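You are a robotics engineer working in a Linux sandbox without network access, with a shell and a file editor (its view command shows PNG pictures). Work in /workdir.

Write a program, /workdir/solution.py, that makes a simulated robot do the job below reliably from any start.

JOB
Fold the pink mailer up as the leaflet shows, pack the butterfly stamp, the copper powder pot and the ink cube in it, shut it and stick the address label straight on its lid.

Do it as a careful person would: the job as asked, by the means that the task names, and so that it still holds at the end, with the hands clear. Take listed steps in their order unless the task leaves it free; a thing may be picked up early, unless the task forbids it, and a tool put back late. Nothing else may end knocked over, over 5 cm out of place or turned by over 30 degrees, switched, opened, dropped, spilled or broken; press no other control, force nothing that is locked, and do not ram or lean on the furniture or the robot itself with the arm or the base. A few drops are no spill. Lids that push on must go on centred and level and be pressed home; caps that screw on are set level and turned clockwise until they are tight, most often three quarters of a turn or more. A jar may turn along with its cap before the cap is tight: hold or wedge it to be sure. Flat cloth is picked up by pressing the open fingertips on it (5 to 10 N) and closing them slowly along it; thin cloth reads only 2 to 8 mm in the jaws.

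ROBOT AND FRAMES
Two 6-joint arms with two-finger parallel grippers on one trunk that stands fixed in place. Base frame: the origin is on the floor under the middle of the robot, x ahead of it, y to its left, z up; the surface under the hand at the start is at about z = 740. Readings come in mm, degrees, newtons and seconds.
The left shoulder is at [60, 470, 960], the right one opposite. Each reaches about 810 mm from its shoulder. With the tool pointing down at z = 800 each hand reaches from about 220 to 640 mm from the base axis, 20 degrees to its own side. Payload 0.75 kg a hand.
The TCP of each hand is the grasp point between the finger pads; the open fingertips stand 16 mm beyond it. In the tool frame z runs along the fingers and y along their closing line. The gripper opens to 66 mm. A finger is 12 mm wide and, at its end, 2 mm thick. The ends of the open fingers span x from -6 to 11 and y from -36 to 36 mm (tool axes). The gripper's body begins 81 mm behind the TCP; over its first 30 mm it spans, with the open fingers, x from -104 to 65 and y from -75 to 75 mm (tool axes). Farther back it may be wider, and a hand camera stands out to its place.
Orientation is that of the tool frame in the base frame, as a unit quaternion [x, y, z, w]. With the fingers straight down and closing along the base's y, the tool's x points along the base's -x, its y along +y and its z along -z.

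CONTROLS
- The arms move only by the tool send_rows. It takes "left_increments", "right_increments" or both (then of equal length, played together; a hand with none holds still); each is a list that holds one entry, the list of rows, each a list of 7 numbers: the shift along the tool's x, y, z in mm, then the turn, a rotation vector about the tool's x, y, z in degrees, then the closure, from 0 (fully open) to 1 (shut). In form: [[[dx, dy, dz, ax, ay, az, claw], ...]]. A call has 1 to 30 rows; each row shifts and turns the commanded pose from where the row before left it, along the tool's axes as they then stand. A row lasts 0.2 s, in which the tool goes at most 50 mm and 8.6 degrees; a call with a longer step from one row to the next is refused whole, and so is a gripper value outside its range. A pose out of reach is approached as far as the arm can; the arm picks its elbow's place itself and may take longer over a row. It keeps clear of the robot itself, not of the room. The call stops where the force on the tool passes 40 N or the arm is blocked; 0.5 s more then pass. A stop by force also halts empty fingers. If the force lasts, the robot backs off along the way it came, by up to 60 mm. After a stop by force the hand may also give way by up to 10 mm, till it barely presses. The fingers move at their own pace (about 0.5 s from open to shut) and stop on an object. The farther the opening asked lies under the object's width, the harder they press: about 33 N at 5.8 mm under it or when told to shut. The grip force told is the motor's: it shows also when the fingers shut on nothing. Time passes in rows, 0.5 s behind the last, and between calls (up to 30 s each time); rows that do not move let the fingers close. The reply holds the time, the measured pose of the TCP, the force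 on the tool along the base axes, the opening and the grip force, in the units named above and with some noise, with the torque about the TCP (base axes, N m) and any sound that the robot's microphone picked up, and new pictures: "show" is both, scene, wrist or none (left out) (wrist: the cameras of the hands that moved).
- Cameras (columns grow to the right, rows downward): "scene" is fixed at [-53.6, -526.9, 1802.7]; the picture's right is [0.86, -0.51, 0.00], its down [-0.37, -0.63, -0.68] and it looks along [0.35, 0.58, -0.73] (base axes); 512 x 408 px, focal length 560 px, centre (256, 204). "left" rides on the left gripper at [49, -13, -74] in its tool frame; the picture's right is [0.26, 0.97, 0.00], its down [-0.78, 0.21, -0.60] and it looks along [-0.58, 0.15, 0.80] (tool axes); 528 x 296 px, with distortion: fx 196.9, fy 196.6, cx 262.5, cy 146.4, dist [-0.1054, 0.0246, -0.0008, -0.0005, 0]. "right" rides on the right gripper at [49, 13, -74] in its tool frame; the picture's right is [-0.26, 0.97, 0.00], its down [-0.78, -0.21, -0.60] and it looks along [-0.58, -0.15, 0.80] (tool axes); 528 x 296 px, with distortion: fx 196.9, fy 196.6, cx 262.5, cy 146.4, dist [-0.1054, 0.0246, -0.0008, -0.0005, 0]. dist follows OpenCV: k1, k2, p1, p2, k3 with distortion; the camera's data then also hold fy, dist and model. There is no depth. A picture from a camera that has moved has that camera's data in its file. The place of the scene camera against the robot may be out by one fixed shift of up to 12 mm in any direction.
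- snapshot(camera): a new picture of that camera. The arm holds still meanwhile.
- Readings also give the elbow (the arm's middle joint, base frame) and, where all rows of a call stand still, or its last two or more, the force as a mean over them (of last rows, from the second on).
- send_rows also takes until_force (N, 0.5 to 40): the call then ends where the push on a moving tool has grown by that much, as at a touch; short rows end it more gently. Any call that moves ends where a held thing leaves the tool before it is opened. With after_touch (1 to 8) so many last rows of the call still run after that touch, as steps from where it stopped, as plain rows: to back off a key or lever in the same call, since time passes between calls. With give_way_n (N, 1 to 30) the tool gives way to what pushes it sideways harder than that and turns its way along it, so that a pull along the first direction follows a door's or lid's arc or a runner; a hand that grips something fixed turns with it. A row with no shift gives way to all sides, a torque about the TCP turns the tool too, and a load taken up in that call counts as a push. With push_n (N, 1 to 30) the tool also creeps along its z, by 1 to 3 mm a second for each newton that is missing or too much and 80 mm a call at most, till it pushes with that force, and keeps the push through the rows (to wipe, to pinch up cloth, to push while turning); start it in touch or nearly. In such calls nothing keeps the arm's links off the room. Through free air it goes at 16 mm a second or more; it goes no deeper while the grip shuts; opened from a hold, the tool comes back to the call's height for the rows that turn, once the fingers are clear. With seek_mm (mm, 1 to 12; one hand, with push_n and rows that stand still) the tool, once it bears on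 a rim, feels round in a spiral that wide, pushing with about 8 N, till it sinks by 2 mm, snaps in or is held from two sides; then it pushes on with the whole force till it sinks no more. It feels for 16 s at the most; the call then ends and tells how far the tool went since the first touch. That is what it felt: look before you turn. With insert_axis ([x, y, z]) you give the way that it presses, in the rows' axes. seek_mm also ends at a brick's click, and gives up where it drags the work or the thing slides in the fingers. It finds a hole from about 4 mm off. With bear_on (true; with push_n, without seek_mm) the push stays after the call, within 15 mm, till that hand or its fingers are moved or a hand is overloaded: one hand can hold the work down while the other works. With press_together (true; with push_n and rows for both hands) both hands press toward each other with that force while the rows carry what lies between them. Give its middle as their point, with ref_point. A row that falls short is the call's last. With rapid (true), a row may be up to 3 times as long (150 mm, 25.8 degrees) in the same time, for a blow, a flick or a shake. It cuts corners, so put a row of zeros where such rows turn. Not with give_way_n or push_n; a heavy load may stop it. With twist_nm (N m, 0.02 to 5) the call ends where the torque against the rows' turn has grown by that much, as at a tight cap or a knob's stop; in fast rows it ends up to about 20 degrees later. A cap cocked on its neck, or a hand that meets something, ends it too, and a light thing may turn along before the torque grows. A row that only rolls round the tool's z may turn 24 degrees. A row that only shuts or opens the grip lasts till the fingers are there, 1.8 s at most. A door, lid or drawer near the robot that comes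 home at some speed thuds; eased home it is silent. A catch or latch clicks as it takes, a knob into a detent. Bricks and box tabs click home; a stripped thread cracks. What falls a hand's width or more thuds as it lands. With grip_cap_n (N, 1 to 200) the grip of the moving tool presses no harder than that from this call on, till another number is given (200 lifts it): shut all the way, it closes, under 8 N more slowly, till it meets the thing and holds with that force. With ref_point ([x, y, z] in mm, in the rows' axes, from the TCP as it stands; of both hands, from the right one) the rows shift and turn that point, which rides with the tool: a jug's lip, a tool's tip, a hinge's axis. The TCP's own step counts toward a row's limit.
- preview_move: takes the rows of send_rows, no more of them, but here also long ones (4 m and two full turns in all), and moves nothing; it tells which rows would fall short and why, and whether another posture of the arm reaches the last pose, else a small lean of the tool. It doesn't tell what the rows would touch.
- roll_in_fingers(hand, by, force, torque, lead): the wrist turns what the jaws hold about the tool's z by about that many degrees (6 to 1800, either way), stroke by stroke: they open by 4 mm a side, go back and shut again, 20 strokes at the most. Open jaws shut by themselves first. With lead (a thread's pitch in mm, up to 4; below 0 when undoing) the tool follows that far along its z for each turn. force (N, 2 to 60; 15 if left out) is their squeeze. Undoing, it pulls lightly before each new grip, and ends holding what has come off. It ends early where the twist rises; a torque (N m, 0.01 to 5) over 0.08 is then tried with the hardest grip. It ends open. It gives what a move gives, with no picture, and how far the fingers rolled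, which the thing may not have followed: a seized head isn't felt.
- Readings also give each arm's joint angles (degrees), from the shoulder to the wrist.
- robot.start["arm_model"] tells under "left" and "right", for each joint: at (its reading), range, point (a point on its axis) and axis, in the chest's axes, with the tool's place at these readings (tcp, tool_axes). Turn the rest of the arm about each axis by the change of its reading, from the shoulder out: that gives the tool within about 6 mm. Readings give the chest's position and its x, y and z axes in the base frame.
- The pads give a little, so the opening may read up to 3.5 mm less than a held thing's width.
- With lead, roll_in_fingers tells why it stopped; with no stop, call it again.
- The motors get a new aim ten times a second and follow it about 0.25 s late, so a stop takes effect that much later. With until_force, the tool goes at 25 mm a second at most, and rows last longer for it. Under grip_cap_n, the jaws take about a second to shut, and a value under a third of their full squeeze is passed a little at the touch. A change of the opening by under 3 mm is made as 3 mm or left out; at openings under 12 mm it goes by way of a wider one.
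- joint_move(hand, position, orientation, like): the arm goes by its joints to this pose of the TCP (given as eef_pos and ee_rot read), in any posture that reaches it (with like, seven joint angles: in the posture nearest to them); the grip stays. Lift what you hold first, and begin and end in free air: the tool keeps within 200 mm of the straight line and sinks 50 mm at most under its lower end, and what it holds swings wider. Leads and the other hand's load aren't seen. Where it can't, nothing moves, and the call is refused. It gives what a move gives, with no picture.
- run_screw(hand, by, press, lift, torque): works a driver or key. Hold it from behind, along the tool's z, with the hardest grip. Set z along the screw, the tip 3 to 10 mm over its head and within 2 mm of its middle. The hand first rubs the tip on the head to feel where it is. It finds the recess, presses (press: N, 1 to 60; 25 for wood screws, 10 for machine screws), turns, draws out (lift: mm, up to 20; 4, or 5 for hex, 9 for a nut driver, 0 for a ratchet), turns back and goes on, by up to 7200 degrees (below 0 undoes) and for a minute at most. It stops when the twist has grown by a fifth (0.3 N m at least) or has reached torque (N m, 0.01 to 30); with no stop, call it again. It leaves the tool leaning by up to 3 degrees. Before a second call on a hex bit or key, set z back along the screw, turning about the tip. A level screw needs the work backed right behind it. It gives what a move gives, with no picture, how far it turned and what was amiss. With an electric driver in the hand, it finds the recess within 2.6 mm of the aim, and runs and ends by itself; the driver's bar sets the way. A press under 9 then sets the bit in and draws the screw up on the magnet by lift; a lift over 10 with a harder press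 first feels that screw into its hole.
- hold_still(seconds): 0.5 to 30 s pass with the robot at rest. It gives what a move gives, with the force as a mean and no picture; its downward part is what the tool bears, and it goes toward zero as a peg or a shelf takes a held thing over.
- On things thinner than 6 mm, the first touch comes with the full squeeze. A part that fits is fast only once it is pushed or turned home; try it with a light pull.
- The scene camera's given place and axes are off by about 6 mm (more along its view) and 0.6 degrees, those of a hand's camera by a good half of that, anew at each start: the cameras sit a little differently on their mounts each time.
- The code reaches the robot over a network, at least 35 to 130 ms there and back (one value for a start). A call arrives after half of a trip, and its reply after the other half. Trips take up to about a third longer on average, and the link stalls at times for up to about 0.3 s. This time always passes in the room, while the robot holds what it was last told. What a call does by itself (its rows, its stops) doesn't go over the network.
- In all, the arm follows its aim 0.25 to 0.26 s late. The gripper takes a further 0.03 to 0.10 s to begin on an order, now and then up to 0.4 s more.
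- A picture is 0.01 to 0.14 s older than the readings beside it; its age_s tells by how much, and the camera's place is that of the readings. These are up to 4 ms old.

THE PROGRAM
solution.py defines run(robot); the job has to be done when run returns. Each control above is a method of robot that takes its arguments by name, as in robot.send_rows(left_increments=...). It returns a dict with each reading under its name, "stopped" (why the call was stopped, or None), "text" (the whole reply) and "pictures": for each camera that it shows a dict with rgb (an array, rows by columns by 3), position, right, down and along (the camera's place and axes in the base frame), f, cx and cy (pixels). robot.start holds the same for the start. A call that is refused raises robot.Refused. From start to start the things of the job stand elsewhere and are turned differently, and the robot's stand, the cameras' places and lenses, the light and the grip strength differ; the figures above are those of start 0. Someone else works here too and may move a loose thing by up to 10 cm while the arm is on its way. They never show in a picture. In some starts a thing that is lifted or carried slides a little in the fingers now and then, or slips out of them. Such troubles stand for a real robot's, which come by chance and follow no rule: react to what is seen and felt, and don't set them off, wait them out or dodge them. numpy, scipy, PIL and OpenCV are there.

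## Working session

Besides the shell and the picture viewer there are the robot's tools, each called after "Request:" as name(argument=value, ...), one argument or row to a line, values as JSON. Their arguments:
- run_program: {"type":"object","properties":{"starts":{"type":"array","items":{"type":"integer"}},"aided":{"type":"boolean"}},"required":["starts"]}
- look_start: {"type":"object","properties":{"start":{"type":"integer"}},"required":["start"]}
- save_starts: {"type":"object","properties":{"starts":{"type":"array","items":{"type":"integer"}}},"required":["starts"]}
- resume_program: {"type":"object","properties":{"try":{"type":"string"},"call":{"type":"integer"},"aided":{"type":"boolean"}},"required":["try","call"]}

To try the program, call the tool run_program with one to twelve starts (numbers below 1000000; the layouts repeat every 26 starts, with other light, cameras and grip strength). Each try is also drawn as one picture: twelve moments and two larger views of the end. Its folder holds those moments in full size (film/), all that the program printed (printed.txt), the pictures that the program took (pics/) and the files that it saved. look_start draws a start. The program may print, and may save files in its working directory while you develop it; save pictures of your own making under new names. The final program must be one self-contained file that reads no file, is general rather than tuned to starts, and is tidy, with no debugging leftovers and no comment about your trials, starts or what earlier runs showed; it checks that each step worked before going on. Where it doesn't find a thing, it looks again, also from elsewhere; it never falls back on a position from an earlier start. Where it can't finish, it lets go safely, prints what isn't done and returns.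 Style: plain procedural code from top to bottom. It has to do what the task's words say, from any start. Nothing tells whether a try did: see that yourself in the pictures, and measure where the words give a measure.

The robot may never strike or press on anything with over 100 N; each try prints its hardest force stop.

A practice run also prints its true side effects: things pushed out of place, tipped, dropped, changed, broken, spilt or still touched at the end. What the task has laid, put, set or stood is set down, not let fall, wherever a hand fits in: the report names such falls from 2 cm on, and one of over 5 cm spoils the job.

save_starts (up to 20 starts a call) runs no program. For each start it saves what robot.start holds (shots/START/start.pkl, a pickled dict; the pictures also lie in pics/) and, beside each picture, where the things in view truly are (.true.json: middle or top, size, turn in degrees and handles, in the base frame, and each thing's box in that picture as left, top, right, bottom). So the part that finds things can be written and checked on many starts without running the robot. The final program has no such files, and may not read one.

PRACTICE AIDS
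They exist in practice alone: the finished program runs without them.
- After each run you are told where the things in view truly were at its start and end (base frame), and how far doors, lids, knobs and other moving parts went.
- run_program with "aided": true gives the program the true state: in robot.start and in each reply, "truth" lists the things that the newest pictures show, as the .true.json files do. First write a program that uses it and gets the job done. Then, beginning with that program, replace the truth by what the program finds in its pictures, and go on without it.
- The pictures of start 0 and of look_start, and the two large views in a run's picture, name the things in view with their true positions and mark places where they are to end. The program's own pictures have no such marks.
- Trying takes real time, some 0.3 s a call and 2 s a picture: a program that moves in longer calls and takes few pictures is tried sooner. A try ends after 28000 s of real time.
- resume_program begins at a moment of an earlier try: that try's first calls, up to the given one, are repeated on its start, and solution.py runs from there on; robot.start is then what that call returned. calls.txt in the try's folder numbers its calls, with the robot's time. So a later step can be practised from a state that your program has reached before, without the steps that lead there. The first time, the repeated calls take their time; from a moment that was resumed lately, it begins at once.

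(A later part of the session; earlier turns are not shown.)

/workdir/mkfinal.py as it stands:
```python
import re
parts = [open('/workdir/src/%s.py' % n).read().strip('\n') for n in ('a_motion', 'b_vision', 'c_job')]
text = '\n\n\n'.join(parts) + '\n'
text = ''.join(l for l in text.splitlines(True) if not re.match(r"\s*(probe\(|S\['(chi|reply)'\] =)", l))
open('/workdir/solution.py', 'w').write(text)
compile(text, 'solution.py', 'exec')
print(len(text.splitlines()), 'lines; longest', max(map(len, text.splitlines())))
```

```bash
cd /workdir && rm -rf tmp/src_089 && cp -r src tmp/src_089 && python3 mkfinal.py && python3 tmp/lint.py; awk 'length>120' solution.py | wc -l; wc solution.py; cp solution.py tmp/solution_089.py
```

```text
2090 lines; longest 120
unused local hand_balls width
unused local hand_balls finger
unused local rows_to claw
unused local travel width
unused local panel_masks mask
unused local read_card weight
unused local read_card D
unused local unlike blur
unused local unlike frames
unused local confirmed frames
unused local confirmed drawn
unused local believed creases
unused local scan i
unused local ring radius
unused local best_shift names
unused local make_room R
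unused local turn_ear press
unused local turn_ear p
unused local turn_ear hinge
unused local turn_ear lead
unused local others name
unused local turn_blank rows
unused local crease_side about_foot
unused local roll_side z
unused local take_label lifts
undefined []
unused ['panel_edge', 'panel_masks', 'run']
dups []
keys ['carrying', 'clicked', 'creases', 'ear', 'far', 'fold', 'goals', 'heel', 'latched', 'left', 'near', 'packed', 'place', 'robot', 'seen']
[]
blank runs 0 tight defs ['rotv', 'take', 'edge_points', 'view', 'read_card', 'pink_edge', 'patch', 'at', 'needs', 'park', 'survey', 'fold_back_ear', 'place_tray', 'label_key', 'steps']
0
 2090 13612 93892 solution.py
```

```bash
cd /workdir && sed -n 1,420p solution.py
```

```text
"""Fold the pink mailer, pack the stamp, the pot and the ink cube, shut the lid and stick the label on.

The hands' cameras find the flat blank, and its outline serves to calibrate both arms. A model of the mailer's panels
is then fitted to new pictures after each fold. One hand holds the card while the other folds it, each crease well
past square, since the card springs back. The list in steps() is the plan; each step checks its result and is
repeated if need be.

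Lengths are in mm, forces in N, and angles in degrees except those of the joints. The mailer's own frame has its
origin in the middle of the base, u across the width to the right and v toward the lid.
"""
import re

import cv2
import numpy as np
from scipy.optimize import least_squares, minimize
from scipy.spatial import cKDTree
from scipy.spatial.transform import Rotation

HANDS = ('left', 'right')
SIDE = {'left': -1, 'right': 1}
JOINTS = [0, 1, 3, 4, 5, 6]  # the joints that move, of the seven readings
STIFFNESS = np.array([137, 210, 315, 51, 106, 20]) * 1000.0  # N mm per radian
TABLE = 740.0
CARD = 2.8  # the card's thickness
TIP = np.array([4.0, 0.0, 16.0])  # between the fingertips, in the tool's frame
UP = np.array([0.0, 0.0, 1.0])
LID = 54.5  # v of the upright lid
FEEDER = 75.0  # height of the label in its feeder
LABEL_U = 22.0  # u of the label's middle on the lid
TRUST = 12.0  # weight of what is expected of the mailer against what the pictures show
STAMP, POT, CUBE, LABEL, TRAY = 'butterfly stamp', 'copper powder pot', 'ink cube', 'address label', 'tray'
# size, usual place in the tray (u, v) and the fingertips' height over the thing's foot
ITEMS = {STAMP: dict(size=np.array([50.0, 40, 24]), goal=(28, 2), grip=8),
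         POT: dict(size=np.array([44.0, 44, 36]), goal=(-34, 26), grip=11),
         CUBE: dict(size=np.array([36.0, 36, 21]), goal=(-30, -20), grip=8)}
# each thing as boxes (middle, half size) about the middle of its top; the tray's are about the middle of its base
SHAPES = {name: [(-item['size'] * UP / 2, item['size'] / 2)] for name, item in ITEMS.items()}
SHAPES[LABEL] = [((0, 40, -36), (63, 58, 40)), ((0, -29, -2), (36, 17, 3))]
SHAPES[TRAY] = [((0, 0, 28), (90, 53, 28)), ((0, 52, 105), (122, 2, 46)), ((0, 52, 178), (73, 2, 27))]
# the stages of the work, each with its own best place for the mailer
STAGES = ('left back ear', 'right back ear', 'back', 'front', 'right front ear', 'left front ear', 'right side',
          'left side', 'tray')
S = {}  # all that is known of the robot, the mailer and the other things


class Failed(Exception):
    """A move or a step did not work."""


# ---------------------------------------------------------------- geometry and kinematics

def rotv(v):
    """The matrix of a rotation vector in radians."""
    a = float(np.sqrt(v[0] * v[0] + v[1] * v[1] + v[2] * v[2]))
    if a < 1e-12:
        return np.eye(3)
    x, y, z = v[0] / a, v[1] / a, v[2] / a
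    c, s = np.cos(a), np.sin(a)
    k = 1 - c
    return np.array([[c + x * x * k, x * y * k - z * s, x * z * k + y * s],
                     [x * y * k + z * s, c + y * y * k, y * z * k - x * s],
                     [x * z * k - y * s, y * z * k + x * s, c + z * z * k]])


def logr(R):
    """The rotation vector of a matrix."""
    return Rotation.from_matrix(R).as_rotvec()


def Rz(angle):
    return rotv([0, 0, np.radians(angle)])


def sin(angle):
    return np.sin(np.radians(angle))


def cos(angle):
    return np.cos(np.radians(angle))


def wrap(angle):
    return (angle + 180) % 360 - 180


def heading(azimuth):
    return np.array([cos(azimuth), sin(azimuth), 0])


def square(M):
    """The rotation nearest to a matrix."""
    U, _, V = np.linalg.svd(np.asarray(M, float))
    return U @ V


def other(h):
    return HANDS[1 - HANDS.index(h)]


def fk(arm, q):
    """Place and axes of the tool, and a point and the direction of each joint's axis."""
    R, t, points, axes = np.eye(3), np.zeros(3), [], []
    for i in range(6):
        p, a = R @ arm['point'][i] + t, R @ arm['axis'][i]
        points.append(p)
        axes.append(a)
        Q = rotv(a * (q[i] - arm['at'][i]))
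        R, t = Q @ R, Q @ (t - p) + p
    return R @ arm['tcp'] + t, R @ arm['axes'], np.array(points), np.array(axes)


def ik(arm, p, R, q):
    """Joint angles near q for a pose, and by how much they miss it."""
    q = np.array(q, float)
    for _ in range(60):
        p0, R0, points, axes = fk(arm, q)
        e = np.r_[p - p0, 200 * logr(R @ R0.T)]
        if np.linalg.norm(e) < 0.03:
            break
        J = np.vstack([np.cross(axes, p0 - points).T, 200 * axes.T])
        d = np.linalg.solve(J.T @ J + 10 * np.eye(6), J.T @ e)
        q = np.clip(q + d * min(1, 0.3 / np.abs(d).max()), arm['range'][:, 0], arm['range'][:, 1])
    return q, np.linalg.norm(e)


def tips_at(arm, p, q):
    """The joint angles q with the first three changed so that the fingertips are at p."""
    q = q.copy()
    for _ in range(5):
        tcp, R, points, axes = fk(arm, q)
        J = np.cross(axes[:3], tcp + R @ TIP - points[:3]).T
        q[:3] += np.linalg.solve(J.T @ J + 100 * np.eye(3), J.T @ (p - tcp - R @ TIP))
    return q


def stretched(h, p, R):
    """Hand axes leaned by up to a few degrees more where the arm would otherwise be too short."""
    d = p - 216 * R[:, 2] - S[h]['point'][1]
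    axis = np.cross(R[:, 2], d / np.linalg.norm(d))
    return rotv(axis * np.clip(np.linalg.norm(d) - 590, 0, 20) / 216 / max(axis @ axis, 0.3)) @ R


def posture(h, p, R):
    """Joint angles that put the fingertips at p, with the elbow up and the wrist bent down."""
    arm, R = S[h], stretched(h, p, R)
    d = p - 216 * R[:, 2] - arm['point'][1]
    seed = np.array([SIDE[h] * np.arctan2(d[1], d[0]), 0.4, 1.6, 0, 1.0, 0])
    _, R0, _, axes = fk(arm, seed)
    seed[5] = logr(R0.T @ R)[2] * (axes[5] @ R0[:, 2])
    q, miss = ik(dict(arm, range=arm['range'] * [[1], [1], [1], [1], [1], [3]]), p - R @ TIP, R, seed)
    q[5] = np.radians(wrap(np.degrees(q[5])))
    if miss > 1 or q[2] < np.radians(20) or abs(q[5]) > np.radians(171):
        raise Failed('the %s hand cannot reach %s' % (h, np.round(p)))
    return q


def hand_axes(azimuth, tilt, roll=0.0):
    """Tool leaning by `tilt` from plumb with its tip toward `azimuth`; roll 0 has the camera below the fingers."""
    return Rz(azimuth) @ rotv([0, -np.radians(tilt), 0]) @ np.diag([-1.0, 1, -1]) @ Rz(roll)


def hand_balls(h, width):
    """The hand as balls (x, y, z, radius) in the tool's frame."""
    finger = ((4, 2, 11, 5), (3, 7, -10, 10), (2, 11, -38, 16), (0, 10, -65, 20))
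    return np.array([(x, k * (width / 2 + y), z, r) for k in (-1, 1) for x, y, z, r in finger]
                    + [(0, -54, -102, 23), (0, 54, -102, 23), (0, -25, -104, 28), (0, 25, -104, 28),
                       (-78, 0, -112, 30), (-45, 0, -135, 25), (50, 13 * SIDE[h], -80, 16),
                       (30, 13 * SIDE[h], -100, 14), (0, 0, -140, 38), (0, 0, -190, 36)], float)


# ---------------------------------------------------------------- moving the soft arms

def take(reply):
    """Note what a reply tells."""
    S['clicked'] = S['clicked'] or 'click' in reply['text']
    for h in HANDS:
        arm = S[h]
        arm['read'] = np.array(reply[h + '_eef_pos']), Rotation.from_quat(reply[h + '_ee_rot']).as_matrix()
        arm['q'] = ik(arm, *arm['read'], np.radians(np.array(reply[h + '_joint angles'])[JOINTS]))[0]
        arm['width'] = reply[h + '_gripper_width']
    return reply


def setup(robot):
    """Begin with the arms' models and readings, and nothing known of the things."""
    S.clear()
    S.update(robot=robot,
             place=np.array([370.0, 0, -90]),  # the mailer's x, y and yaw; until it is found, where the cameras look
             fold=dict.fromkeys(PANELS, 0.0),  # the angle of each panel's crease
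             creases=[], latched=[],  # the creases that are being worked on, and those that can no longer move
             heel=0, clicked=False,  # how far the mailer is tipped sideways, and whether a tab has clicked home
             seen={},  # the middle of the top and the yaw of each thing outside the tray
             carrying=None, packed=[], goals={name: item['goal'] for name, item in ITEMS.items()})
    chest = np.array([0, 0, 960.0])
    for h in HANDS:
        model = robot.start['arm_model'][h]
        axis = np.array(model['axis'])[JOINTS]
        S[h] = dict(at=np.radians(np.array(model['at'])[JOINTS]), range=np.radians(np.array(model['range'])[JOINTS]),
                    point=np.array(model['point'])[JOINTS] + chest, axis=axis / np.linalg.norm(axis, axis=1)[:, None],
                    tcp=np.array(model['tcp']) + chest, axes=square(np.array(model['tool_axes']).T),
                    zero=np.zeros(6), mount=np.zeros(6), bias=np.zeros(6), way=np.zeros(6), press=0.0, holds=None)
    take(robot.start)
    for h in HANDS:
        S[h].update(cmd=S[h]['read'], aim=S[h]['q'].copy(), opening=min(66.0, S[h]['width']))


def where(h, point=TIP):
    """Where a point of the hand is, and the hand's axes."""
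    p, R = fk(S[h], S[h]['q'] + S[h]['zero'])[:2]
    return p + R @ point, R


def aimed(h):
    """Where the fingertips were sent to, and the hand's axes."""
    p, R = fk(S[h], S[h]['aim'] + S[h]['zero'])[:2]
    return p + R @ TIP, R


def fingertip(R, width, finger):
    """The inner edge of the lower (1) or upper (-1) fingertip in the tool's frame."""
    return TIP - [0, finger * np.sign(R[2, 1]) * width / 2, 0]


def key(p, R, width=None, press=0.0, finger=0):
    """A pose with the opening and the downward force wanted there; p places the middle of the tips or one of them."""
    if finger:
        p = p - R @ (fingertip(R, width, finger) - TIP)
    return np.asarray(p, float), R, width, float(press)


def between(h, keys, step, turn):
    """One key for each row on the way from the hand's aim through the given keys."""
    way, marks = [aimed(h) + (S[h]['opening'], S[h]['press'])], [0.0]
    for p, R, width, press in keys:
        p0, R0, width0, press0 = way[-1]
        way.append((p, R, width0 if width is None else width, press))
        marks.append(marks[-1] + max(np.linalg.norm(p - p0) / step, np.degrees(np.linalg.norm(logr(R0.T @ R))) / turn,
                                     abs(press - press0) / 2.5, 1e-6))
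    times = list(np.linspace(0, marks[-1], int(np.ceil(marks[-1])) + 1)[1:])
    if len(times) > 2 and step > 8:
        times[-1:] = marks[-1] - np.array([0.45, 0.15, 0.04, 0])
    rows = []
    for t in times:
        i = int(np.clip(np.searchsorted(marks, t), 1, len(marks) - 1))
        a, b, f = way[i - 1], way[i], (t - marks[i - 1]) / (marks[i] - marks[i - 1])
        rows.append((a[0] + f * (b[0] - a[0]), a[1] @ rotv(f * logr(a[1].T @ b[1])),
                     a[2] + f * (b[2] - a[2]), a[3] + f * (b[3] - a[3])))
    return rows


def solve(h, keys):
    """Joint readings, opening and press for each of a run of close keys."""
    arm, path = S[h], []
    q = arm['aim'] + arm['zero']
    for p, R, width, press in keys:
        before, R = q[3], stretched(h, p, R)
        q, miss = ik(arm, p - R @ TIP, R, q)
        spin = q[3] - before - np.clip(q[3] - before, -0.15, 0.15)
        if abs(q[4]) < 0.2:  # the wrist is nearly straight: lean a little rather than spin the forearm
            q, miss = tips_at(arm, p, q + [0, 0, 0, -spin, q[4] * (np.cos(spin) - 1), spin]), 0
        if miss > 1 or q[2] < np.radians(20):
            raise Failed('the %s hand cannot reach %s' % (h, np.round(p)))
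        path.append((q - arm['zero'], width, press))
    return path


def wind_up(arm, q, press):
    """How far the joints must be led beyond q for the fingertips to press down with that force."""
    p, R, points, axes = fk(arm, q)
    return np.cross(axes, p + R @ TIP - points) @ (-press * UP) / STIFFNESS


def give(h, force):
    """How far the fingertips must be led beyond a place to push there with that force."""
    p, R, points, axes = fk(S[h], S[h]['aim'])
    J = np.cross(axes, p + R @ TIP - points)
    return J.T @ (J @ force / STIFFNESS)


def friction(arm, q):
    """How far each joint trails its command."""
    p, _, points, _ = fk(arm, q)
    reach = np.linalg.norm((points[4] - points[1])[:2]) + 0.3 * np.linalg.norm((p - points[1])[:2])
    return np.radians([0.19, 0.0015 * reach - 0.02, 0.43, 0.14, 0.24, 0.21])


def commands(h, path):
    """Commanded poses and closures along a path, with the joints' friction and the wanted press fed forward."""
    arm = S[h]
    goals, last = [], arm['aim'] + wind_up(arm, arm['aim'], arm['press'])
    for aim, width, press in path:
        q = aim + wind_up(arm, aim, press)
        arm['way'] = np.clip(arm['way'] + np.degrees(q - last) / 0.05, -1, 1)
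        lead = arm['bias'] + arm['way'] * friction(arm, aim)
        claw = float(np.clip(1 - width / 66, 0, 1))
        if not goals:
            goals.append(fk(arm, last + lead)[:2] + (claw,))
        goals.append(fk(arm, q + lead)[:2] + (claw,))
        arm.update(aim=aim.copy(), opening=width, press=press)
        last = q
    return goals


def rows_to(h, p, R, claw):
    """Rows that take the commanded pose to a goal."""
    p0, R0 = S[h]['cmd']
    turn = logr(R0.T @ R)
    n = int(max(1, np.ceil(np.linalg.norm(p - p0) / 49), np.ceil(np.degrees(np.linalg.norm(turn)) / 8.5)))
    S[h]['cmd'] = (p, R)
    return [np.r_[(R0 @ rotv(turn * i / n)).T @ (p - p0) / n, np.degrees(turn) / n, claw].tolist() for i in range(n)]


def learn(arm, share):
    """Take a share of what the joints fall short of their aim as their bias."""
    error = np.clip(arm['bias'] + share * (arm['aim'] - arm['q']), -0.04, 0.04) - arm['bias']
    arm.update(bias=arm['bias'] + error, aim=arm['aim'] - error)


def send(rows, **options):
    """Send rows for one or both hands and tell why they were stopped, if they were."""
    stopped = take(S['robot'].send_rows(**{h + '_increments': [r] for h, r in rows.items()}, **options))['stopped']
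    if stopped:
        for h in HANDS:
            S[h]['cmd'] = S[h]['read']
    return stopped


def play(paths, free=False, **options):
    """Send equally long paths of one or both hands. A move through free air teaches the joints' bias."""
    before = {h: S[h]['q'].copy() for h in paths}
    goals = {h: commands(h, path) for h, path in paths.items()}
    k, n, stops = 0, max(len(g) for g in goals.values()), 0
    while k < n:
        rows, index = {h: [] for h in paths}, []
        while k < n and len(index) < 25:
            group = {h: rows_to(h, *goals[h][k]) for h in paths}
            m = max(len(g) for g in group.values())
            for h, g in group.items():
                rows[h] += g + [[0.0] * 6 + g[-1][6:]] * (m - len(g))
            index += [k] * m
            k += 1
        stopped = send(rows, **options)
        if stopped:
            row, slipped = re.search(r'row (\d+)', stopped), 'left the tool' in stopped
            stops += 1 if slipped else 3  # card that slides off the fingers does no harm
            if not row or stops > 8 or (S['carrying'] if slipped else any(h + ' hand' in stopped for h in paths)):
                for h in paths:
                    S[h].update(aim=S[h]['q'].copy(), way=np.zeros(6), press=0.0)
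                raise Failed(stopped)
            for h in set(HANDS) - set(paths):  # the hand that holds the mailer bears down anew
                if S[h]['press']:
                    glide(h, [key(*aimed(h), None, max(4, S[h]['press'] - 3))])
            k = index[int(row.group(1)) - 1]
    for h in paths:
        arm = S[h]
        if abs(arm['q'][3] - arm['aim'][3]) > 0.3:
            arm['aim'] = ik(arm, *fk(arm, arm['aim'])[:2], arm['q'])[0]
        if free:
            learn(arm, 0.8 * (np.abs(arm['way']) > 0.99) * ((arm['q'] - before[h]) * arm['way'] > np.radians(0.1)))


def glide(h, keys, step=5.0, turn=5.0, free=False):
    """Move on straight lines through keys, by at most `step` mm and `turn` degrees a row."""
    play({h: solve(h, between(h, keys, step, turn))}, free)


def route(h, q0, goal):
    """Joint angles on the way from q0 to a key, the tips on the straight line, the wrist turning by its joints."""
    arm, (p, R) = S[h], goal[:2]
    q1, (tcp, R0) = posture(h, p, R), fk(arm, q0)[:2]
    p0, way = tcp + R0 @ TIP, []
    n = int(np.ceil(max(np.linalg.norm(p - p0) / 35, np.degrees(np.abs(q1 - q0).max()) / 7, 1)))
    for t in np.r_[np.arange(1, n), n - 0.45, n - 0.15, n - 0.04, n] / n:
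        q = q0 + t * (q1 - q0)
        line = tips_at(arm, p0 + t * (p - p0), q)
        way.append(line if np.abs(line - q).max() < 0.6 and line[2] > np.radians(20) else q)
    return way


def astray(h, p, limit):
    """Tell whether a hand has come to rest far from a point; its next move then starts from where it is."""
    if np.linalg.norm(where(h)[0] - p) > limit:
        take(S['robot'].hold_still(seconds=0.5))
    if np.linalg.norm(where(h)[0] - p) <= limit:
        return False
    S[h].update(aim=S[h]['q'].copy(), cmd=S[h]['read'])
    return True


def travel(h, goal):
    """Go through free air to a key; the arm may fall short where its wrist straightens, and is then sent again."""
    arm, bias = S[h], S[h]['bias']
    width = arm['opening'] if goal[2] is None else goal[2]
    for _ in range(3):
        play({h: [(q - arm['zero'], width, 0.0) for q in route(h, arm['aim'] + arm['zero'], goal)]}, True)
        if not astray(h, goal[0], 30):
            return
        arm['bias'] = bias
    raise Failed('the %s hand has not got to %s' % (h, np.round(goal[0])))


def settle(h, goal):
    """Glide through free air to a key and make up for what the joints fall short, unless something holds them up."""
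    arm, bias = S[h], S[h]['bias']
    glide(h, [goal], 15, 7, True)
    for _ in range(2):
        miss = np.linalg.norm(where(h)[0] - goal[0])
        if miss < 1.5:
            return
        learn(arm, 0.5)
        glide(h, [goal], 4, 2, True)
        if np.linalg.norm(where(h)[0] - goal[0]) > max(0.75 * miss, 6):
            arm.update(aim=arm['aim'] + arm['bias'] - bias, bias=bias)
            glide(h, [goal], 4, 2)
            break
    if astray(h, goal[0], 22):
        raise Failed('the %s hand has not got to %s' % (h, np.round(goal[0])))


def over(goal, height):
```

Request:
run_program(
  starts=[1013,1014,1015,1016,1017,1018],
)

```text
start 1013: the program ran to its end; ended at 1348 s after 615 calls; force stops 0; side effects: none; picture: runs/090_start1013/film.png
truly, at the start (base frame, mm): pink mailer middle [395.0, 111.0, 741.0], turned -91.0 degrees; butterfly stamp middle [514.0, 367.0, 752.0], turned 3.0 degrees; pink mailer inside top [399.0, 111.0, 743.0], turned -91.0 degrees; copper powder pot middle [324.0, 429.0, 758.0], turned -89.0 degrees; ink cube middle [441.0, 399.0, 750.0], turned 68.0 degrees; address label middle [551.0, -149.0, 815.0], turned -95.0 degrees; pink mailer right front ear middle [317.0, 4.0, 741.0], turned to -0.0 degrees (shut 90.0, open 0.0); pink mailer front wall middle [317.0, 112.0, 741.0], turned to 0.0 degrees (shut 90.0, open 0.0); pink mailer right outer wall middle [394.0, -4.0, 741.0], turned to -0.0 degrees (shut 90.0, open 0.0); pink mailer right wall top middle [393.0, -34.0, 741.0], turned to -0.0 degrees (shut 90.0, open 0.0); pink mailer right inner wall middle [393.0, -63.0, 741.0], turned to -0.0 degrees (shut 90.0, open 0.0); pink mailer right back ear middle [470.0, 3.0, 741.0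], turned to 0.0 degrees (shut 90.0, open 0.0); pink mailer left inner wall middle [397.0, 285.0, 741.0], turned to -0.0 degrees (shut 90.0, open 0.0); pink mailer left front ear middle [320.0, 219.0, 741.0], turned to -0.0 degrees (shut 90.0, open 0.0); pink mailer back wall middle [473.0, 110.0, 741.0], turned to -0.0 degrees (shut 90.0, open 0.0); pink mailer left wall top middle [397.0, 256.0, 741.0], turned to -0.0 degrees (shut 90.0, open 0.0)
truly, at the end (base frame, mm): address label middle [409.0, -24.0, 794.0], turned -92.0 degrees; pink mailer left wall top middle [413.0, 83.0, 794.0], turned to 94.1 degrees (shut 90.0, open 0.0); pink mailer right wall top middle [406.0, -87.0, 795.0], turned to 83.3 degrees (shut 90.0, open 0.0); pink mailer left outer wall middle [413.0, 87.0, 768.0], turned to 89.5 degrees (shut 90.0, open 0.0); pink mailer right outer wall middle [406.0, -90.0, 768.0], turned to 89.5 degrees (shut 90.0, open 0.0); pink mailer left lid wing middle [413.0, 74.0, 773.0], turned to 93.6 degrees (shut 90.0, open 0.0); pink mailer right inner wall middle [407.0, -83.0, 770.0], turned to 95.8 degrees (shut 90.0, open 0.0); label feeder middle [590.0, -152.0, 777.0], turned -96.0 degrees; pink mailer front wall middle [358.0, 0.0, 768.0], turned to 89.3 degrees (shut 90.0, open 0.0); pink mailer lid middle [410.0, -2.0, 792.0], turned to 91.5 degrees (shut 90.0, open 0.0)
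truly, parts that move: pink mailer right front ear turns from 90 (shut) to 0 (open) degrees: -0 at the start, -67.7 to 169.4 on the way, 89.4 at the end; pink mailer front wall turns from 90 (shut) to 0 (open) degrees: 0 at the start, 0 to 157.5 on the way, 89.3 at the end; pink mailer right outer wall turns from 90 (shut) to 0 (open) degrees: -0 at the start, -0 to 90.5 on the way, 89.5 at the end; pink mailer right wall top turns from 90 (shut) to 0 (open) degrees: -0 at the start, -0 to 99.1 on the way, 83.3 at the end; pink mailer right inner wall turns from 90 (shut) to 0 (open) degrees: -0 at the start, -0 to 105.7 on the way, 95.8 at the end; pink mailer right back ear turns from 90 (shut) to 0 (open) degrees: 0 at the start, 0 to 172 on the way, 89.4 at the end; pink mailer left inner wall turns from 90 (shut) to 0 (open) degrees: -0 at the start, -0.1 to 106.4 on the way, 85.1 at the end; pink mailer left front ear turns from 90 (shut) to 0 (open) degrees: -0 at the start, -67.7 to 167.8 on the way, 89.4 at the end

start 1014: the program ran to its end; ended at 1404 s after 641 calls; force stops 0; side effects: none; picture: runs/090_start1014/film.png
truly, at the start (base frame, mm): pink mailer middle [328.0, 163.0, 741.0], turned -86.0 degrees; butterfly stamp middle [546.0, 392.0, 752.0], turned 32.0 degrees; pink mailer inside top [332.0, 163.0, 743.0], turned -86.0 degrees; copper powder pot middle [277.0, 418.0, 758.0], turned -10.0 degrees; ink cube middle [353.0, 412.0, 750.0], turned 131.0 degrees; address label middle [466.0, -140.0, 815.0], turned -53.0 degrees; pink mailer right front ear middle [259.0, 51.0, 741.0], turned to -0.0 degrees (shut 90.0, open 0.0); pink mailer right wall top middle [338.0, 18.0, 741.0], turned to -0.0 degrees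 (shut 90.0, open 0.0); pink mailer right inner wall middle [340.0, -11.0, 741.0], turned to -0.0 degrees (shut 90.0, open 0.0); pink mailer right outer wall middle [336.0, 48.0, 741.0], turned to -0.0 degrees (shut 90.0, open 0.0); pink mailer right back ear middle [412.0, 61.0, 741.0], turned to 0.0 degrees (shut 90.0, open 0.0); pink mailer front wall middle [251.0, 157.0, 741.0], turned to 0.0 degrees (shut 90.0, open 0.0); pink mailer left inner wall middle [316.0, 336.0, 741.0], turned to -0.0 degrees (shut 90.0, open 0.0); pink mailer left wall top middle [318.0, 307.0, 741.0], turned to -0.0 degrees (shut 90.0, open 0.0); pink mailer left outer wall middle [320.0, 278.0, 741.0], turned to -0.0 degrees (shut 90.0, open 0.0); pink mailer back wall middle [406.0, 168.0, 741.0], turned to -0.0 degrees (shut 90.0, open 0.0)
truly, at the end (base frame, mm): address label middle [388.0, 13.0, 794.0], turned -90.0 degrees; pink mailer left wall top middle [384.0, 122.0, 794.0], turned to 94.6 degrees (shut 90.0, open 0.0); pink mailer left outer wall middle [384.0, 125.0, 768.0], turned to 89.5 degrees (shut 90.0, open 0.0); pink mailer left lid wing middle [385.0, 112.0, 773.0], turned to 93.7 degrees (shut 90.0, open 0.0); label feeder middle [496.0, -117.0, 777.0], turned -53.0 degrees; pink mailer right wall top middle [388.0, -49.0, 794.0], turned to 92.1 degrees (shut 90.0, open 0.0); pink mailer right outer wall middle [388.0, -52.0, 768.0], turned to 89.5 degrees (shut 90.0, open 0.0); pink mailer lid middle [387.0, 37.0, 792.0], turned to 91.5 degrees (shut 90.0, open 0.0); pink mailer right inner wall middle [388.0, -45.0, 769.0], turned to 87.1 degrees (shut 90.0, open 0.0); pink mailer front wall middle [334.0, 36.0, 768.0], turned to 89.3 degrees (shut 90.0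, open 0.0); pink mailer back wall middle [437.0, 38.0, 768.0], turned to 91.2 degrees (shut 90.0, open 0.0)
truly, parts that move: pink mailer right front ear turns from 90 (shut) to 0 (open) degrees: -0 at the start, -77 to 171.6 on the way, 89.4 at the end; pink mailer right wall top turns from 90 (shut) to 0 (open) degrees: -0 at the start, -0 to 99.5 on the way, 92.1 at the end; pink mailer right inner wall turns from 90 (shut) to 0 (open) degrees: -0 at the start, -0 to 105.3 on the way, 87.1 at the end; pink mailer right outer wall turns from 90 (shut) to 0 (open) degrees: -0 at the start, -0 to 90.5 on the way, 89.5 at the end; pink mailer right back ear turns from 90 (shut) to 0 (open) degrees: 0 at the start, 0 to 172 on the way, 89.4 at the end; pink mailer front wall turns from 90 (shut) to 0 (open) degrees: 0 at the start, 0 to 160.8 on the way, 89.3 at the end; pink mailer left inner wall turns from 90 (shut) to 0 (open) degrees: -0 at the start, -0 to 107 on the way, 84.6 at the end; pink mailer left wall top turns from 90 (shut) to 0 (open) degrees: -0 at the start, -0 to 99.3 on the way, 94.6 at the end
Trouble while trying to take the label: the right hand has not got to [ 423. -169.  876.]

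start 1015: the program ran to its end; ended at 1402 s after 663 calls; force stops 1, the hardest at 40 N; side effects: none; picture: runs/090_start1015/film.png
truly, at the start (base frame, mm): pink mailer middle [357.0, -11.0, 741.0], turned -63.0 degrees; butterfly stamp middle [574.0, 283.0, 752.0], turned 64.0 degrees; pink mailer inside top [360.0, -9.0, 743.0], turned -63.0 degrees; copper powder pot middle [419.0, 319.0, 758.0], turned -157.0 degrees; ink cube middle [307.0, 289.0, 750.0], turned 61.0 degrees; address label middle [432.0, -408.0, 815.0], turned -91.0 degrees; pink mailer left back ear middle [377.0, 119.0, 741.0], turned to 0.0 degrees (shut 90.0, open 0.0); pink mailer right front ear middle [337.0, -141.0, 741.0], turned to -0.0 degrees (shut 90.0, open 0.0); pink mailer left lid wing middle [452.0, 145.0, 741.0], turned to 0.0 degrees (shut 90.0, open 0.0); pink mailer left inner wall middle [278.0, 144.0, 741.0], turned to -0.0 degrees (shut 90.0, open 0.0); pink mailer left wall top middle [291.0, 118.0, 741.0], turned to -0.0 degrees (shut 90.0, open 0.0); pink mailer front wall middle [287.0, -46.0, 741.0], turned to 0.0 degrees (shut 90.0, open 0.0); pink mailer right outer wall middle [408.0, -114.0, 741.0], turned to -0.0 degrees (shut 90.0, open 0.0); pink mailer left outer wall middle [305.0, 92.0, 741.0], turned to -0.0 degrees (shut 90.0, open 0.0); pink mailer right wall top middle [422.0, -140.0, 741.0], turned to -0.0 degrees (shut 90.0, open 0.0); pink mailer right inner wall middle [435.0, -166.0, 741.0], turned to -0.0 degrees (shut 90.0, open 0.0)
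truly, at the end (base frame, mm): address label middle [406.0, -30.0, 794.0], turned -89.0 degrees; label feeder middle [471.0, -409.0, 777.0], turned -91.0 degrees; pink mailer right wall top middle [404.0, -92.0, 794.0], turned to 93.0 degrees (shut 90.0, open 0.0); pink mailer left wall top middle [403.0, 79.0, 795.0], turned to 81.7 degrees (shut 90.0, open 0.0); pink mailer right outer wall middle [404.0, -95.0, 768.0], turned to 89.5 degrees (shut 90.0, open 0.0); pink mailer right inner wall middle [404.0, -88.0, 768.0], turned to 86.2 degrees (shut 90.0, open 0.0); pink mailer left outer wall middle [403.0, 82.0, 768.0], turned to 89.5 degrees (shut 90.0, open 0.0); pink mailer left lid wing middle [404.0, 69.0, 773.0], turned to 94.4 degrees (shut 90.0, open 0.0); pink mailer lid middle [404.0, -7.0, 792.0], turned to 91.5 degrees (shut 90.0, open 0.0); pink mailer front wall middle [352.0, -7.0, 768.0], turned to 89.3 degrees (shut 90.0, open 0.0)
truly, parts that move: pink mailer left back ear turns from 90 (shut) to 0 (open) degrees: 0 at the start, 0 to 172 on the way, 89.5 at the end; pink mailer right front ear turns from 90 (shut) to 0 (open) degrees: -0 at the start, -63.5 to 165.1 on the way, 89.4 at the end; pink mailer left lid wing turns from 90 (shut) to 0 (open) degrees: 0 at the start, 0 to 172 on the way, 94.4 at the end; pink mailer left inner wall turns from 90 (shut) to 0 (open) degrees: -0 at the start, -0.1 to 105 on the way, 97.4 at the end; pink mailer left wall top turns from 90 (shut) to 0 (open) degrees: -0 at the start, -0 to 98.9 on the way, 81.7 at the end; pink mailer front wall turns from 90 (shut) to 0 (open) degrees: 0 at the start, 0 to 157 on the way, 89.3 at the end; pink mailer right outer wall turns from 90 (shut) to 0 (open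) degrees: -0 at the start, -0 to 90.5 on the way, 89.5 at the end; pink mailer left outer wall turns from 90 (shut) to 0 (open) degrees: -0 at the start, -0 to 90.5 on the way, 89.5 at the end

start 1016: the program ran to its end; ended at 1416 s after 657 calls; force stops 1, the hardest at 40 N; side effects: none; picture: runs/090_start1016/film.png
truly, at the start (base frame, mm): pink mailer middle [355.0, 160.0, 741.0], turned -115.0 degrees; butterfly stamp middle [561.0, 366.0, 752.0], turned -155.0 degrees; pink mailer inside top [358.0, 158.0, 743.0], turned -115.0 degrees; copper powder pot middle [362.0, 469.0, 758.0], turned 43.0 degrees; ink cube middle [326.0, 382.0, 750.0], turned 35.0 degrees; address label middle [344.0, -286.0, 815.0], turned -90.0 degrees; pink mailer right wall top middle [293.0, 29.0, 741.0], turned to -0.0 degrees (shut 90.0, open 0.0); pink mailer right outer wall middle [306.0, 56.0, 741.0], turned to -0.0 degrees (shut 90.0, open 0.0); pink mailer right inner wall middle [281.0, 2.0, 741.0], turned to -0.0 degrees (shut 90.0, open 0.0); pink mailer right front ear middle [240.0, 95.0, 741.0], turned to -0.0 degrees (shut 90.0, open 0.0); pink mailer right back ear middle [378.0, 30.0, 741.0], turned to 0.0 degrees (shut 90.0, open 0.0); pink mailer front wall middle [284.0, 193.0, 741.0], turned to 0.0 degrees (shut 90.0, open 0.0); pink mailer back wall middle [425.0, 127.0, 741.0], turned to -0.0 degrees (shut 90.0, open 0.0); pink mailer right lid wing middle [454.0, 7.0, 741.0], turned to 0.0 degrees (shut 90.0, open 0.0); pink mailer lid middle [494.0, 94.0, 741.0], turned to -0.0 degrees (shut 90.0, open 0.0); pink mailer left front ear middle [331.0, 289.0, 741.0], turned to -0.0 degrees (shut 90.0, open 0.0)
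truly, at the end (base frame, mm): address label middle [401.0, -26.0, 794.0], turned -90.0 degrees; label feeder middle [382.0, -286.0, 777.0], turned -90.0 degrees; pink mailer right wall top middle [403.0, -88.0, 795.0], turned to 85.0 degrees (shut 90.0, open 0.0); pink mailer left wall top middle [403.0, 82.0, 794.0], turned to 93.8 degrees (shut 90.0, open 0.0); pink mailer right outer wall middle [403.0, -91.0, 768.0], turned to 89.5 degrees (shut 90.0, open 0.0); pink mailer left outer wall middle [403.0, 86.0, 768.0], turned to 89.5 degrees (shut 90.0, open 0.0); pink mailer right inner wall middle [403.0, -84.0, 769.0], turned to 94.2 degrees (shut 90.0, open 0.0); pink mailer left inner wall middle [403.0, 78.0, 768.0], turned to 85.4 degrees (shut 90.0, open 0.0); pink mailer left lid wing middle [404.0, 73.0, 773.0], turned to 92.3 degrees (shut 90.0, open 0.0); pink mailer lid middle [403.0, -3.0, 792.0], turned to 91.5 degrees (shut 90.0, open 0.0); pink mailer front wall middle [351.0, -3.0, 768.0], turned to 89.3 degrees (shut 90.0, open 0.0)
truly, parts that move: pink mailer right wall top turns from 90 (shut) to 0 (open) degrees: -0 at the start, -0 to 99.1 on the way, 85 at the end; pink mailer right outer wall turns from 90 (shut) to 0 (open) degrees: -0 at the start, -0 to 90.5 on the way, 89.5 at the end; pink mailer right inner wall turns from 90 (shut) to 0 (open) degrees: -0 at the start, -0 to 105.6 on the way, 94.2 at the end; pink mailer right front ear turns from 90 (shut) to 0 (open) degrees: -0 at the start, -69.5 to 171.8 on the way, 89.4 at the end; pink mailer right back ear turns from 90 (shut) to 0 (open) degrees: 0 at the start, 0 to 172 on the way, 89.4 at the end; pink mailer front wall turns from 90 (shut) to 0 (open) degrees: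 0 at the start, 0 to 158.6 on the way, 89.3 at the end; pink mailer back wall turns from 90 (shut) to 0 (open) degrees: -0 at the start, -0 to 91.4 on the way, 91.2 at the end; pink mailer right lid wing turns from 90 (shut) to 0 (open) degrees: 0 at the start, 0 to 172 on the way, 101.1 at the end

start 1017: the program ran to its end; ended at 1378 s after 638 calls; force stops 1, the hardest at 40 N; side effects: none; picture: runs/090_start1017/film.png
truly, at the start (base frame, mm): pink mailer middle [334.0, 90.0, 741.0], turned -117.0 degrees; butterfly stamp middle [308.0, 331.0, 752.0], turned 8.0 degrees; pink mailer inside top [338.0, 88.0, 743.0], turned -117.0 degrees; copper powder pot middle [473.0, 387.0, 758.0], turned -101.0 degrees; ink cube middle [511.0, 316.0, 750.0], turned -158.0 degrees; address label middle [561.0, -263.0, 815.0], turned -81.0 degrees; pink mailer right back ear middle [354.0, -40.0, 741.0], turned to 0.0 degrees (shut 90.0, open 0.0); pink mailer back wall middle [404.0, 55.0, 741.0], turned to -0.0 degrees (shut 90.0, open 0.0); pink mailer right outer wall middle [282.0, -12.0, 741.0], turned to -0.0 degrees (shut 90.0, open 0.0); pink mailer right wall top middle [268.0, -39.0, 741.0], turned to -0.0 degrees (shut 90.0, open 0.0); pink mailer right lid wing middle [429.0, -66.0, 741.0], turned to 0.0 degrees (shut 90.0, open 0.0); pink mailer lid middle [472.0, 20.0, 741.0], turned to -0.0 degrees (shut 90.0, open 0.0); pink mailer right inner wall middle [255.0, -65.0, 741.0], turned to -0.0 degrees (shut 90.0, open 0.0); pink mailer front wall middle [265.0, 125.0, 741.0], turned to 0.0 degrees (shut 90.0, open 0.0); pink mailer left back ear middle [451.0, 151.0, 741.0], turned to 0.0 degrees (shut 90.0, open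 0.0); pink mailer tuck flap middle [537.0, -13.0, 741.0], turned to -0.0 degrees (shut 90.0, open 0.0)
truly, at the end (base frame, mm): address label middle [420.0, -42.0, 794.0], turned -89.0 degrees; pink mailer right wall top middle [417.0, -104.0, 794.0], turned to 92.9 degrees (shut 90.0, open 0.0); pink mailer right outer wall middle [417.0, -107.0, 768.0], turned to 89.5 degrees (shut 90.0, open 0.0); pink mailer right inner wall middle [417.0, -100.0, 768.0], turned to 86.4 degrees (shut 90.0, open 0.0); label feeder middle [598.0, -257.0, 777.0], turned -81.0 degrees; pink mailer left wall top middle [413.0, 66.0, 795.0], turned to 83.9 degrees (shut 90.0, open 0.0); pink mailer left outer wall middle [413.0, 70.0, 768.0], turned to 89.5 degrees (shut 90.0, open 0.0); pink mailer left lid wing middle [414.0, 57.0, 773.0], turned to 93.6 degrees (shut 90.0, open 0.0); pink mailer front wall middle [363.0, -20.0, 768.0], turned to 89.3 degrees (shut 90.0, open 0.0); pink mailer lid middle [415.0, -19.0, 792.0], turned to 91.5 degrees (shut 90.0, open 0.0)
truly, parts that move: pink mailer right back ear turns from 90 (shut) to 0 (open) degrees: 0 at the start, 0 to 172 on the way, 89.4 at the end; pink mailer back wall turns from 90 (shut) to 0 (open) degrees: -0 at the start, -0 to 91.2 on the way, 91.2 at the end; pink mailer right outer wall turns from 90 (shut) to 0 (open) degrees: -0 at the start, -0 to 90.5 on the way, 89.5 at the end; pink mailer right wall top turns from 90 (shut) to 0 (open) degrees: -0 at the start, -0 to 99.2 on the way, 92.9 at the end; pink mailer right lid wing turns from 90 (shut) to 0 (open) degrees: 0 at the start, 0 to 172 on the way, 101.1 at the end; pink mailer lid turns from 90 (shut) to 0 (open) degrees: -0 at the start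, -0.5 to 91.5 on the way, 91.5 at the end; pink mailer right inner wall turns from 90 (shut) to 0 (open) degrees: -0 at the start, -0 to 105.7 on the way, 86.4 at the end; pink mailer front wall turns from 90 (shut) to 0 (open) degrees: 0 at the start, 0 to 157.2 on the way, 89.3 at the end

start 1018: the program ran to its end; ended at 1384 s after 638 calls; force stops 1, the hardest at 40 N; side effects: none; picture: runs/090_start1018/film.png
truly, at the start (base frame, mm): pink mailer middle [389.0, 38.0, 741.0], turned -69.0 degrees; butterfly stamp middle [601.0, 391.0, 752.0], turned 26.0 degrees; pink mailer inside top [393.0, 40.0, 743.0], turned -69.0 degrees; copper powder pot middle [349.0, 332.0, 758.0], turned -75.0 degrees; ink cube middle [505.0, 496.0, 750.0], turned 10.0 degrees; address label middle [425.0, -275.0, 815.0], turned -61.0 degrees; pink mailer right front ear middle [356.0, -89.0, 741.0], turned to -0.0 degrees (shut 90.0, open 0.0); pink mailer front wall middle [317.0, 11.0, 741.0], turned to 0.0 degrees (shut 90.0, open 0.0); pink mailer right outer wall middle [430.0, -69.0, 741.0], turned to -0.0 degrees (shut 90.0, open 0.0); pink mailer right wall top middle [441.0, -97.0, 741.0], turned to -0.0 degrees (shut 90.0, open 0.0); pink mailer right inner wall middle [451.0, -124.0, 741.0], turned to -0.0 degrees (shut 90.0, open 0.0); pink mailer right back ear middle [499.0, -34.0, 741.0], turned to 0.0 degrees (shut 90.0, open 0.0); pink mailer back wall middle [462.0, 66.0, 741.0], turned to -0.0 degrees (shut 90.0, open 0.0); pink mailer left front ear middle [280.0, 111.0, 741.0], turned to -0.0 degrees (shut 90.0, open 0.0); pink mailer left inner wall middle [327.0, 201.0, 741.0], turned to -0.0 degrees (shut 90.0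, open 0.0); label feeder middle [458.0, -257.0, 777.0], turned -61.0 degrees
truly, at the end (base frame, mm): address label middle [402.0, -11.0, 794.0], turned -87.0 degrees; label feeder middle [458.0, -257.0, 777.0], turned -61.0 degrees; pink mailer left wall top middle [395.0, 95.0, 795.0], turned to 81.4 degrees (shut 90.0, open 0.0); pink mailer right wall top middle [403.0, -75.0, 795.0], turned to 84.5 degrees (shut 90.0, open 0.0); pink mailer left outer wall middle [394.0, 98.0, 768.0], turned to 89.5 degrees (shut 90.0, open 0.0); pink mailer right outer wall middle [403.0, -79.0, 768.0], turned to 89.5 degrees (shut 90.0, open 0.0); pink mailer left lid wing middle [396.0, 85.0, 773.0], turned to 93.7 degrees (shut 90.0, open 0.0); pink mailer right inner wall middle [403.0, -72.0, 769.0], turned to 94.7 degrees (shut 90.0, open 0.0); pink mailer lid middle [399.0, 10.0, 792.0], turned to 91.5 degrees (shut 90.0, open 0.0); pink mailer front wall middle [347.0, 7.0, 768.0], turned to 89.3 degrees (shut 90.0, open 0.0); pink mailer tuck flap middle [350.0, 7.0, 767.0], turned to 88.0 degrees (shut 90.0, open 0.0)
truly, parts that move: pink mailer right front ear turns from 90 (shut) to 0 (open) degrees: -0 at the start, -59 to 170.5 on the way, 89.4 at the end; pink mailer front wall turns from 90 (shut) to 0 (open) degrees: 0 at the start, 0 to 155.2 on the way, 89.3 at the end; pink mailer right outer wall turns from 90 (shut) to 0 (open) degrees: -0 at the start, -0 to 90.5 on the way, 89.5 at the end; pink mailer right wall top turns from 90 (shut) to 0 (open) degrees: -0 at the start, -0 to 99.3 on the way, 84.5 at the end; pink mailer right inner wall turns from 90 (shut) to 0 (open) degrees: -0 at the start, -0 to 105.5 on the way, 94.7 at the end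; pink mailer right back ear turns from 90 (shut) to 0 (open) degrees: 0 at the start, 0 to 172 on the way, 89.4 at the end; pink mailer back wall turns from 90 (shut) to 0 (open) degrees: -0 at the start, -0 to 91.3 on the way, 91.2 at the end; pink mailer left front ear turns from 90 (shut) to 0 (open) degrees: -0 at the start, -59 to 167.6 on the way, 89.4 at the end
```

View /workdir/runs/090_start1014/film.png

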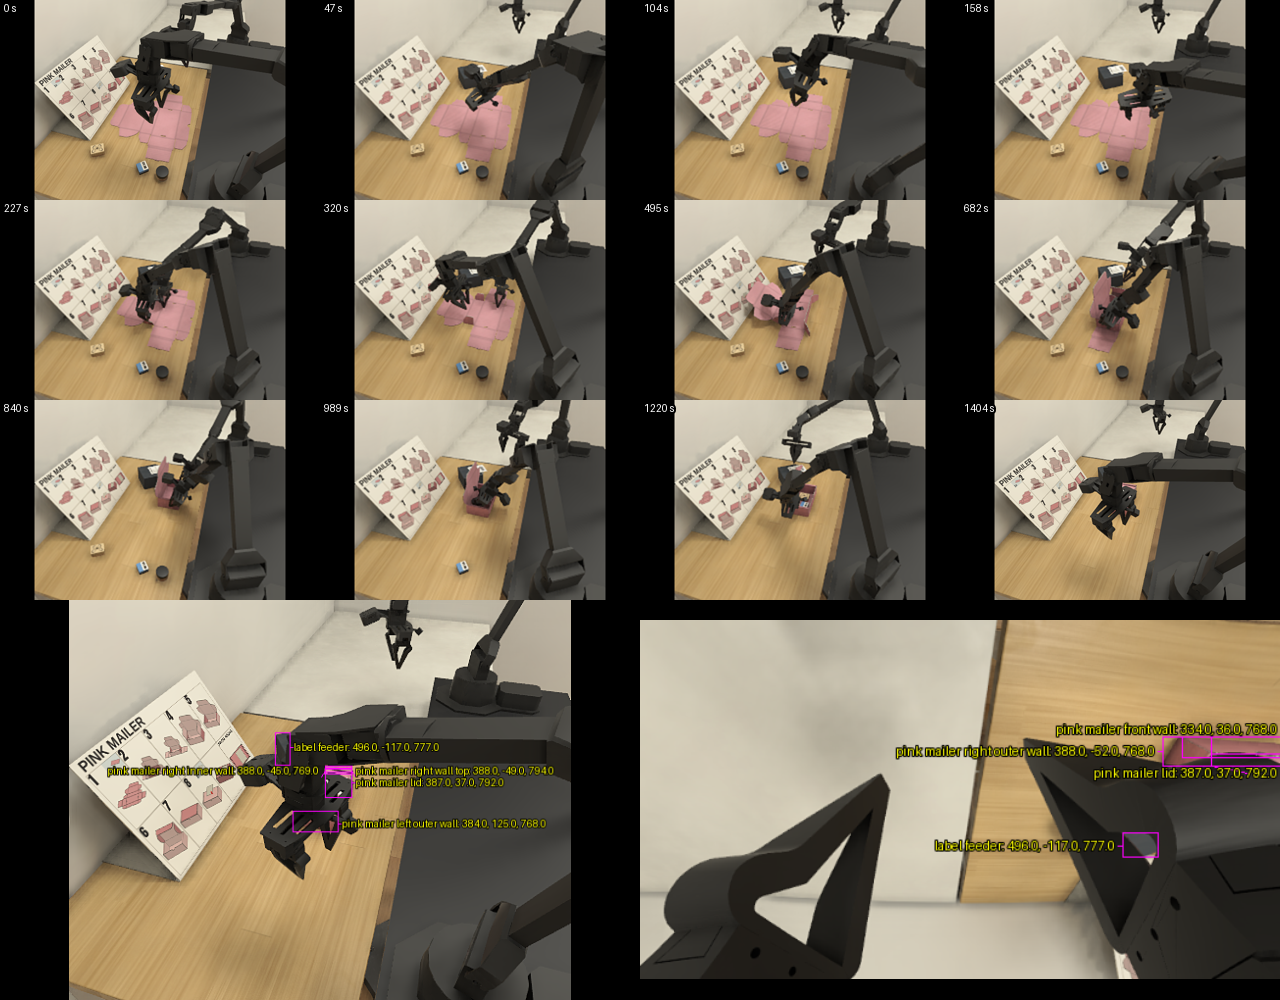

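```bash
cd /workdir && for s in 1013 1014 1015 1016 1017 1018; do echo "== $s"; cat runs/090_start$s/printed.txt; grep -n -i -E "stop" runs/090_start$s/calls.txt | cut -c1-260 | head; done; ls runs/090_start1014; ls runs/090_start1014/film; head -5 runs/090_start1014/calls.txt
```

```text
== 1013
== 1014
Trouble while trying to take the label: the right hand has not got to [ 423. -169.  876.]
== 1015
== 1016
== 1017
== 1018
calls.txt
film
film.png
pics
printed.txt
solution.py
00_0s.png
01_47s.png
02_104s.png
03_158s.png
04_227s.png
05_320s.png
06_495s.png
07_682s.png
08_840s.png
09_989s.png
10_1220s.png
11_1404s.png
1 2.2 s send_rows
2 6.2 s send_rows
3 9.2 s send_rows
4 12.2 s send_rows
5 12.2 s snapshot
```

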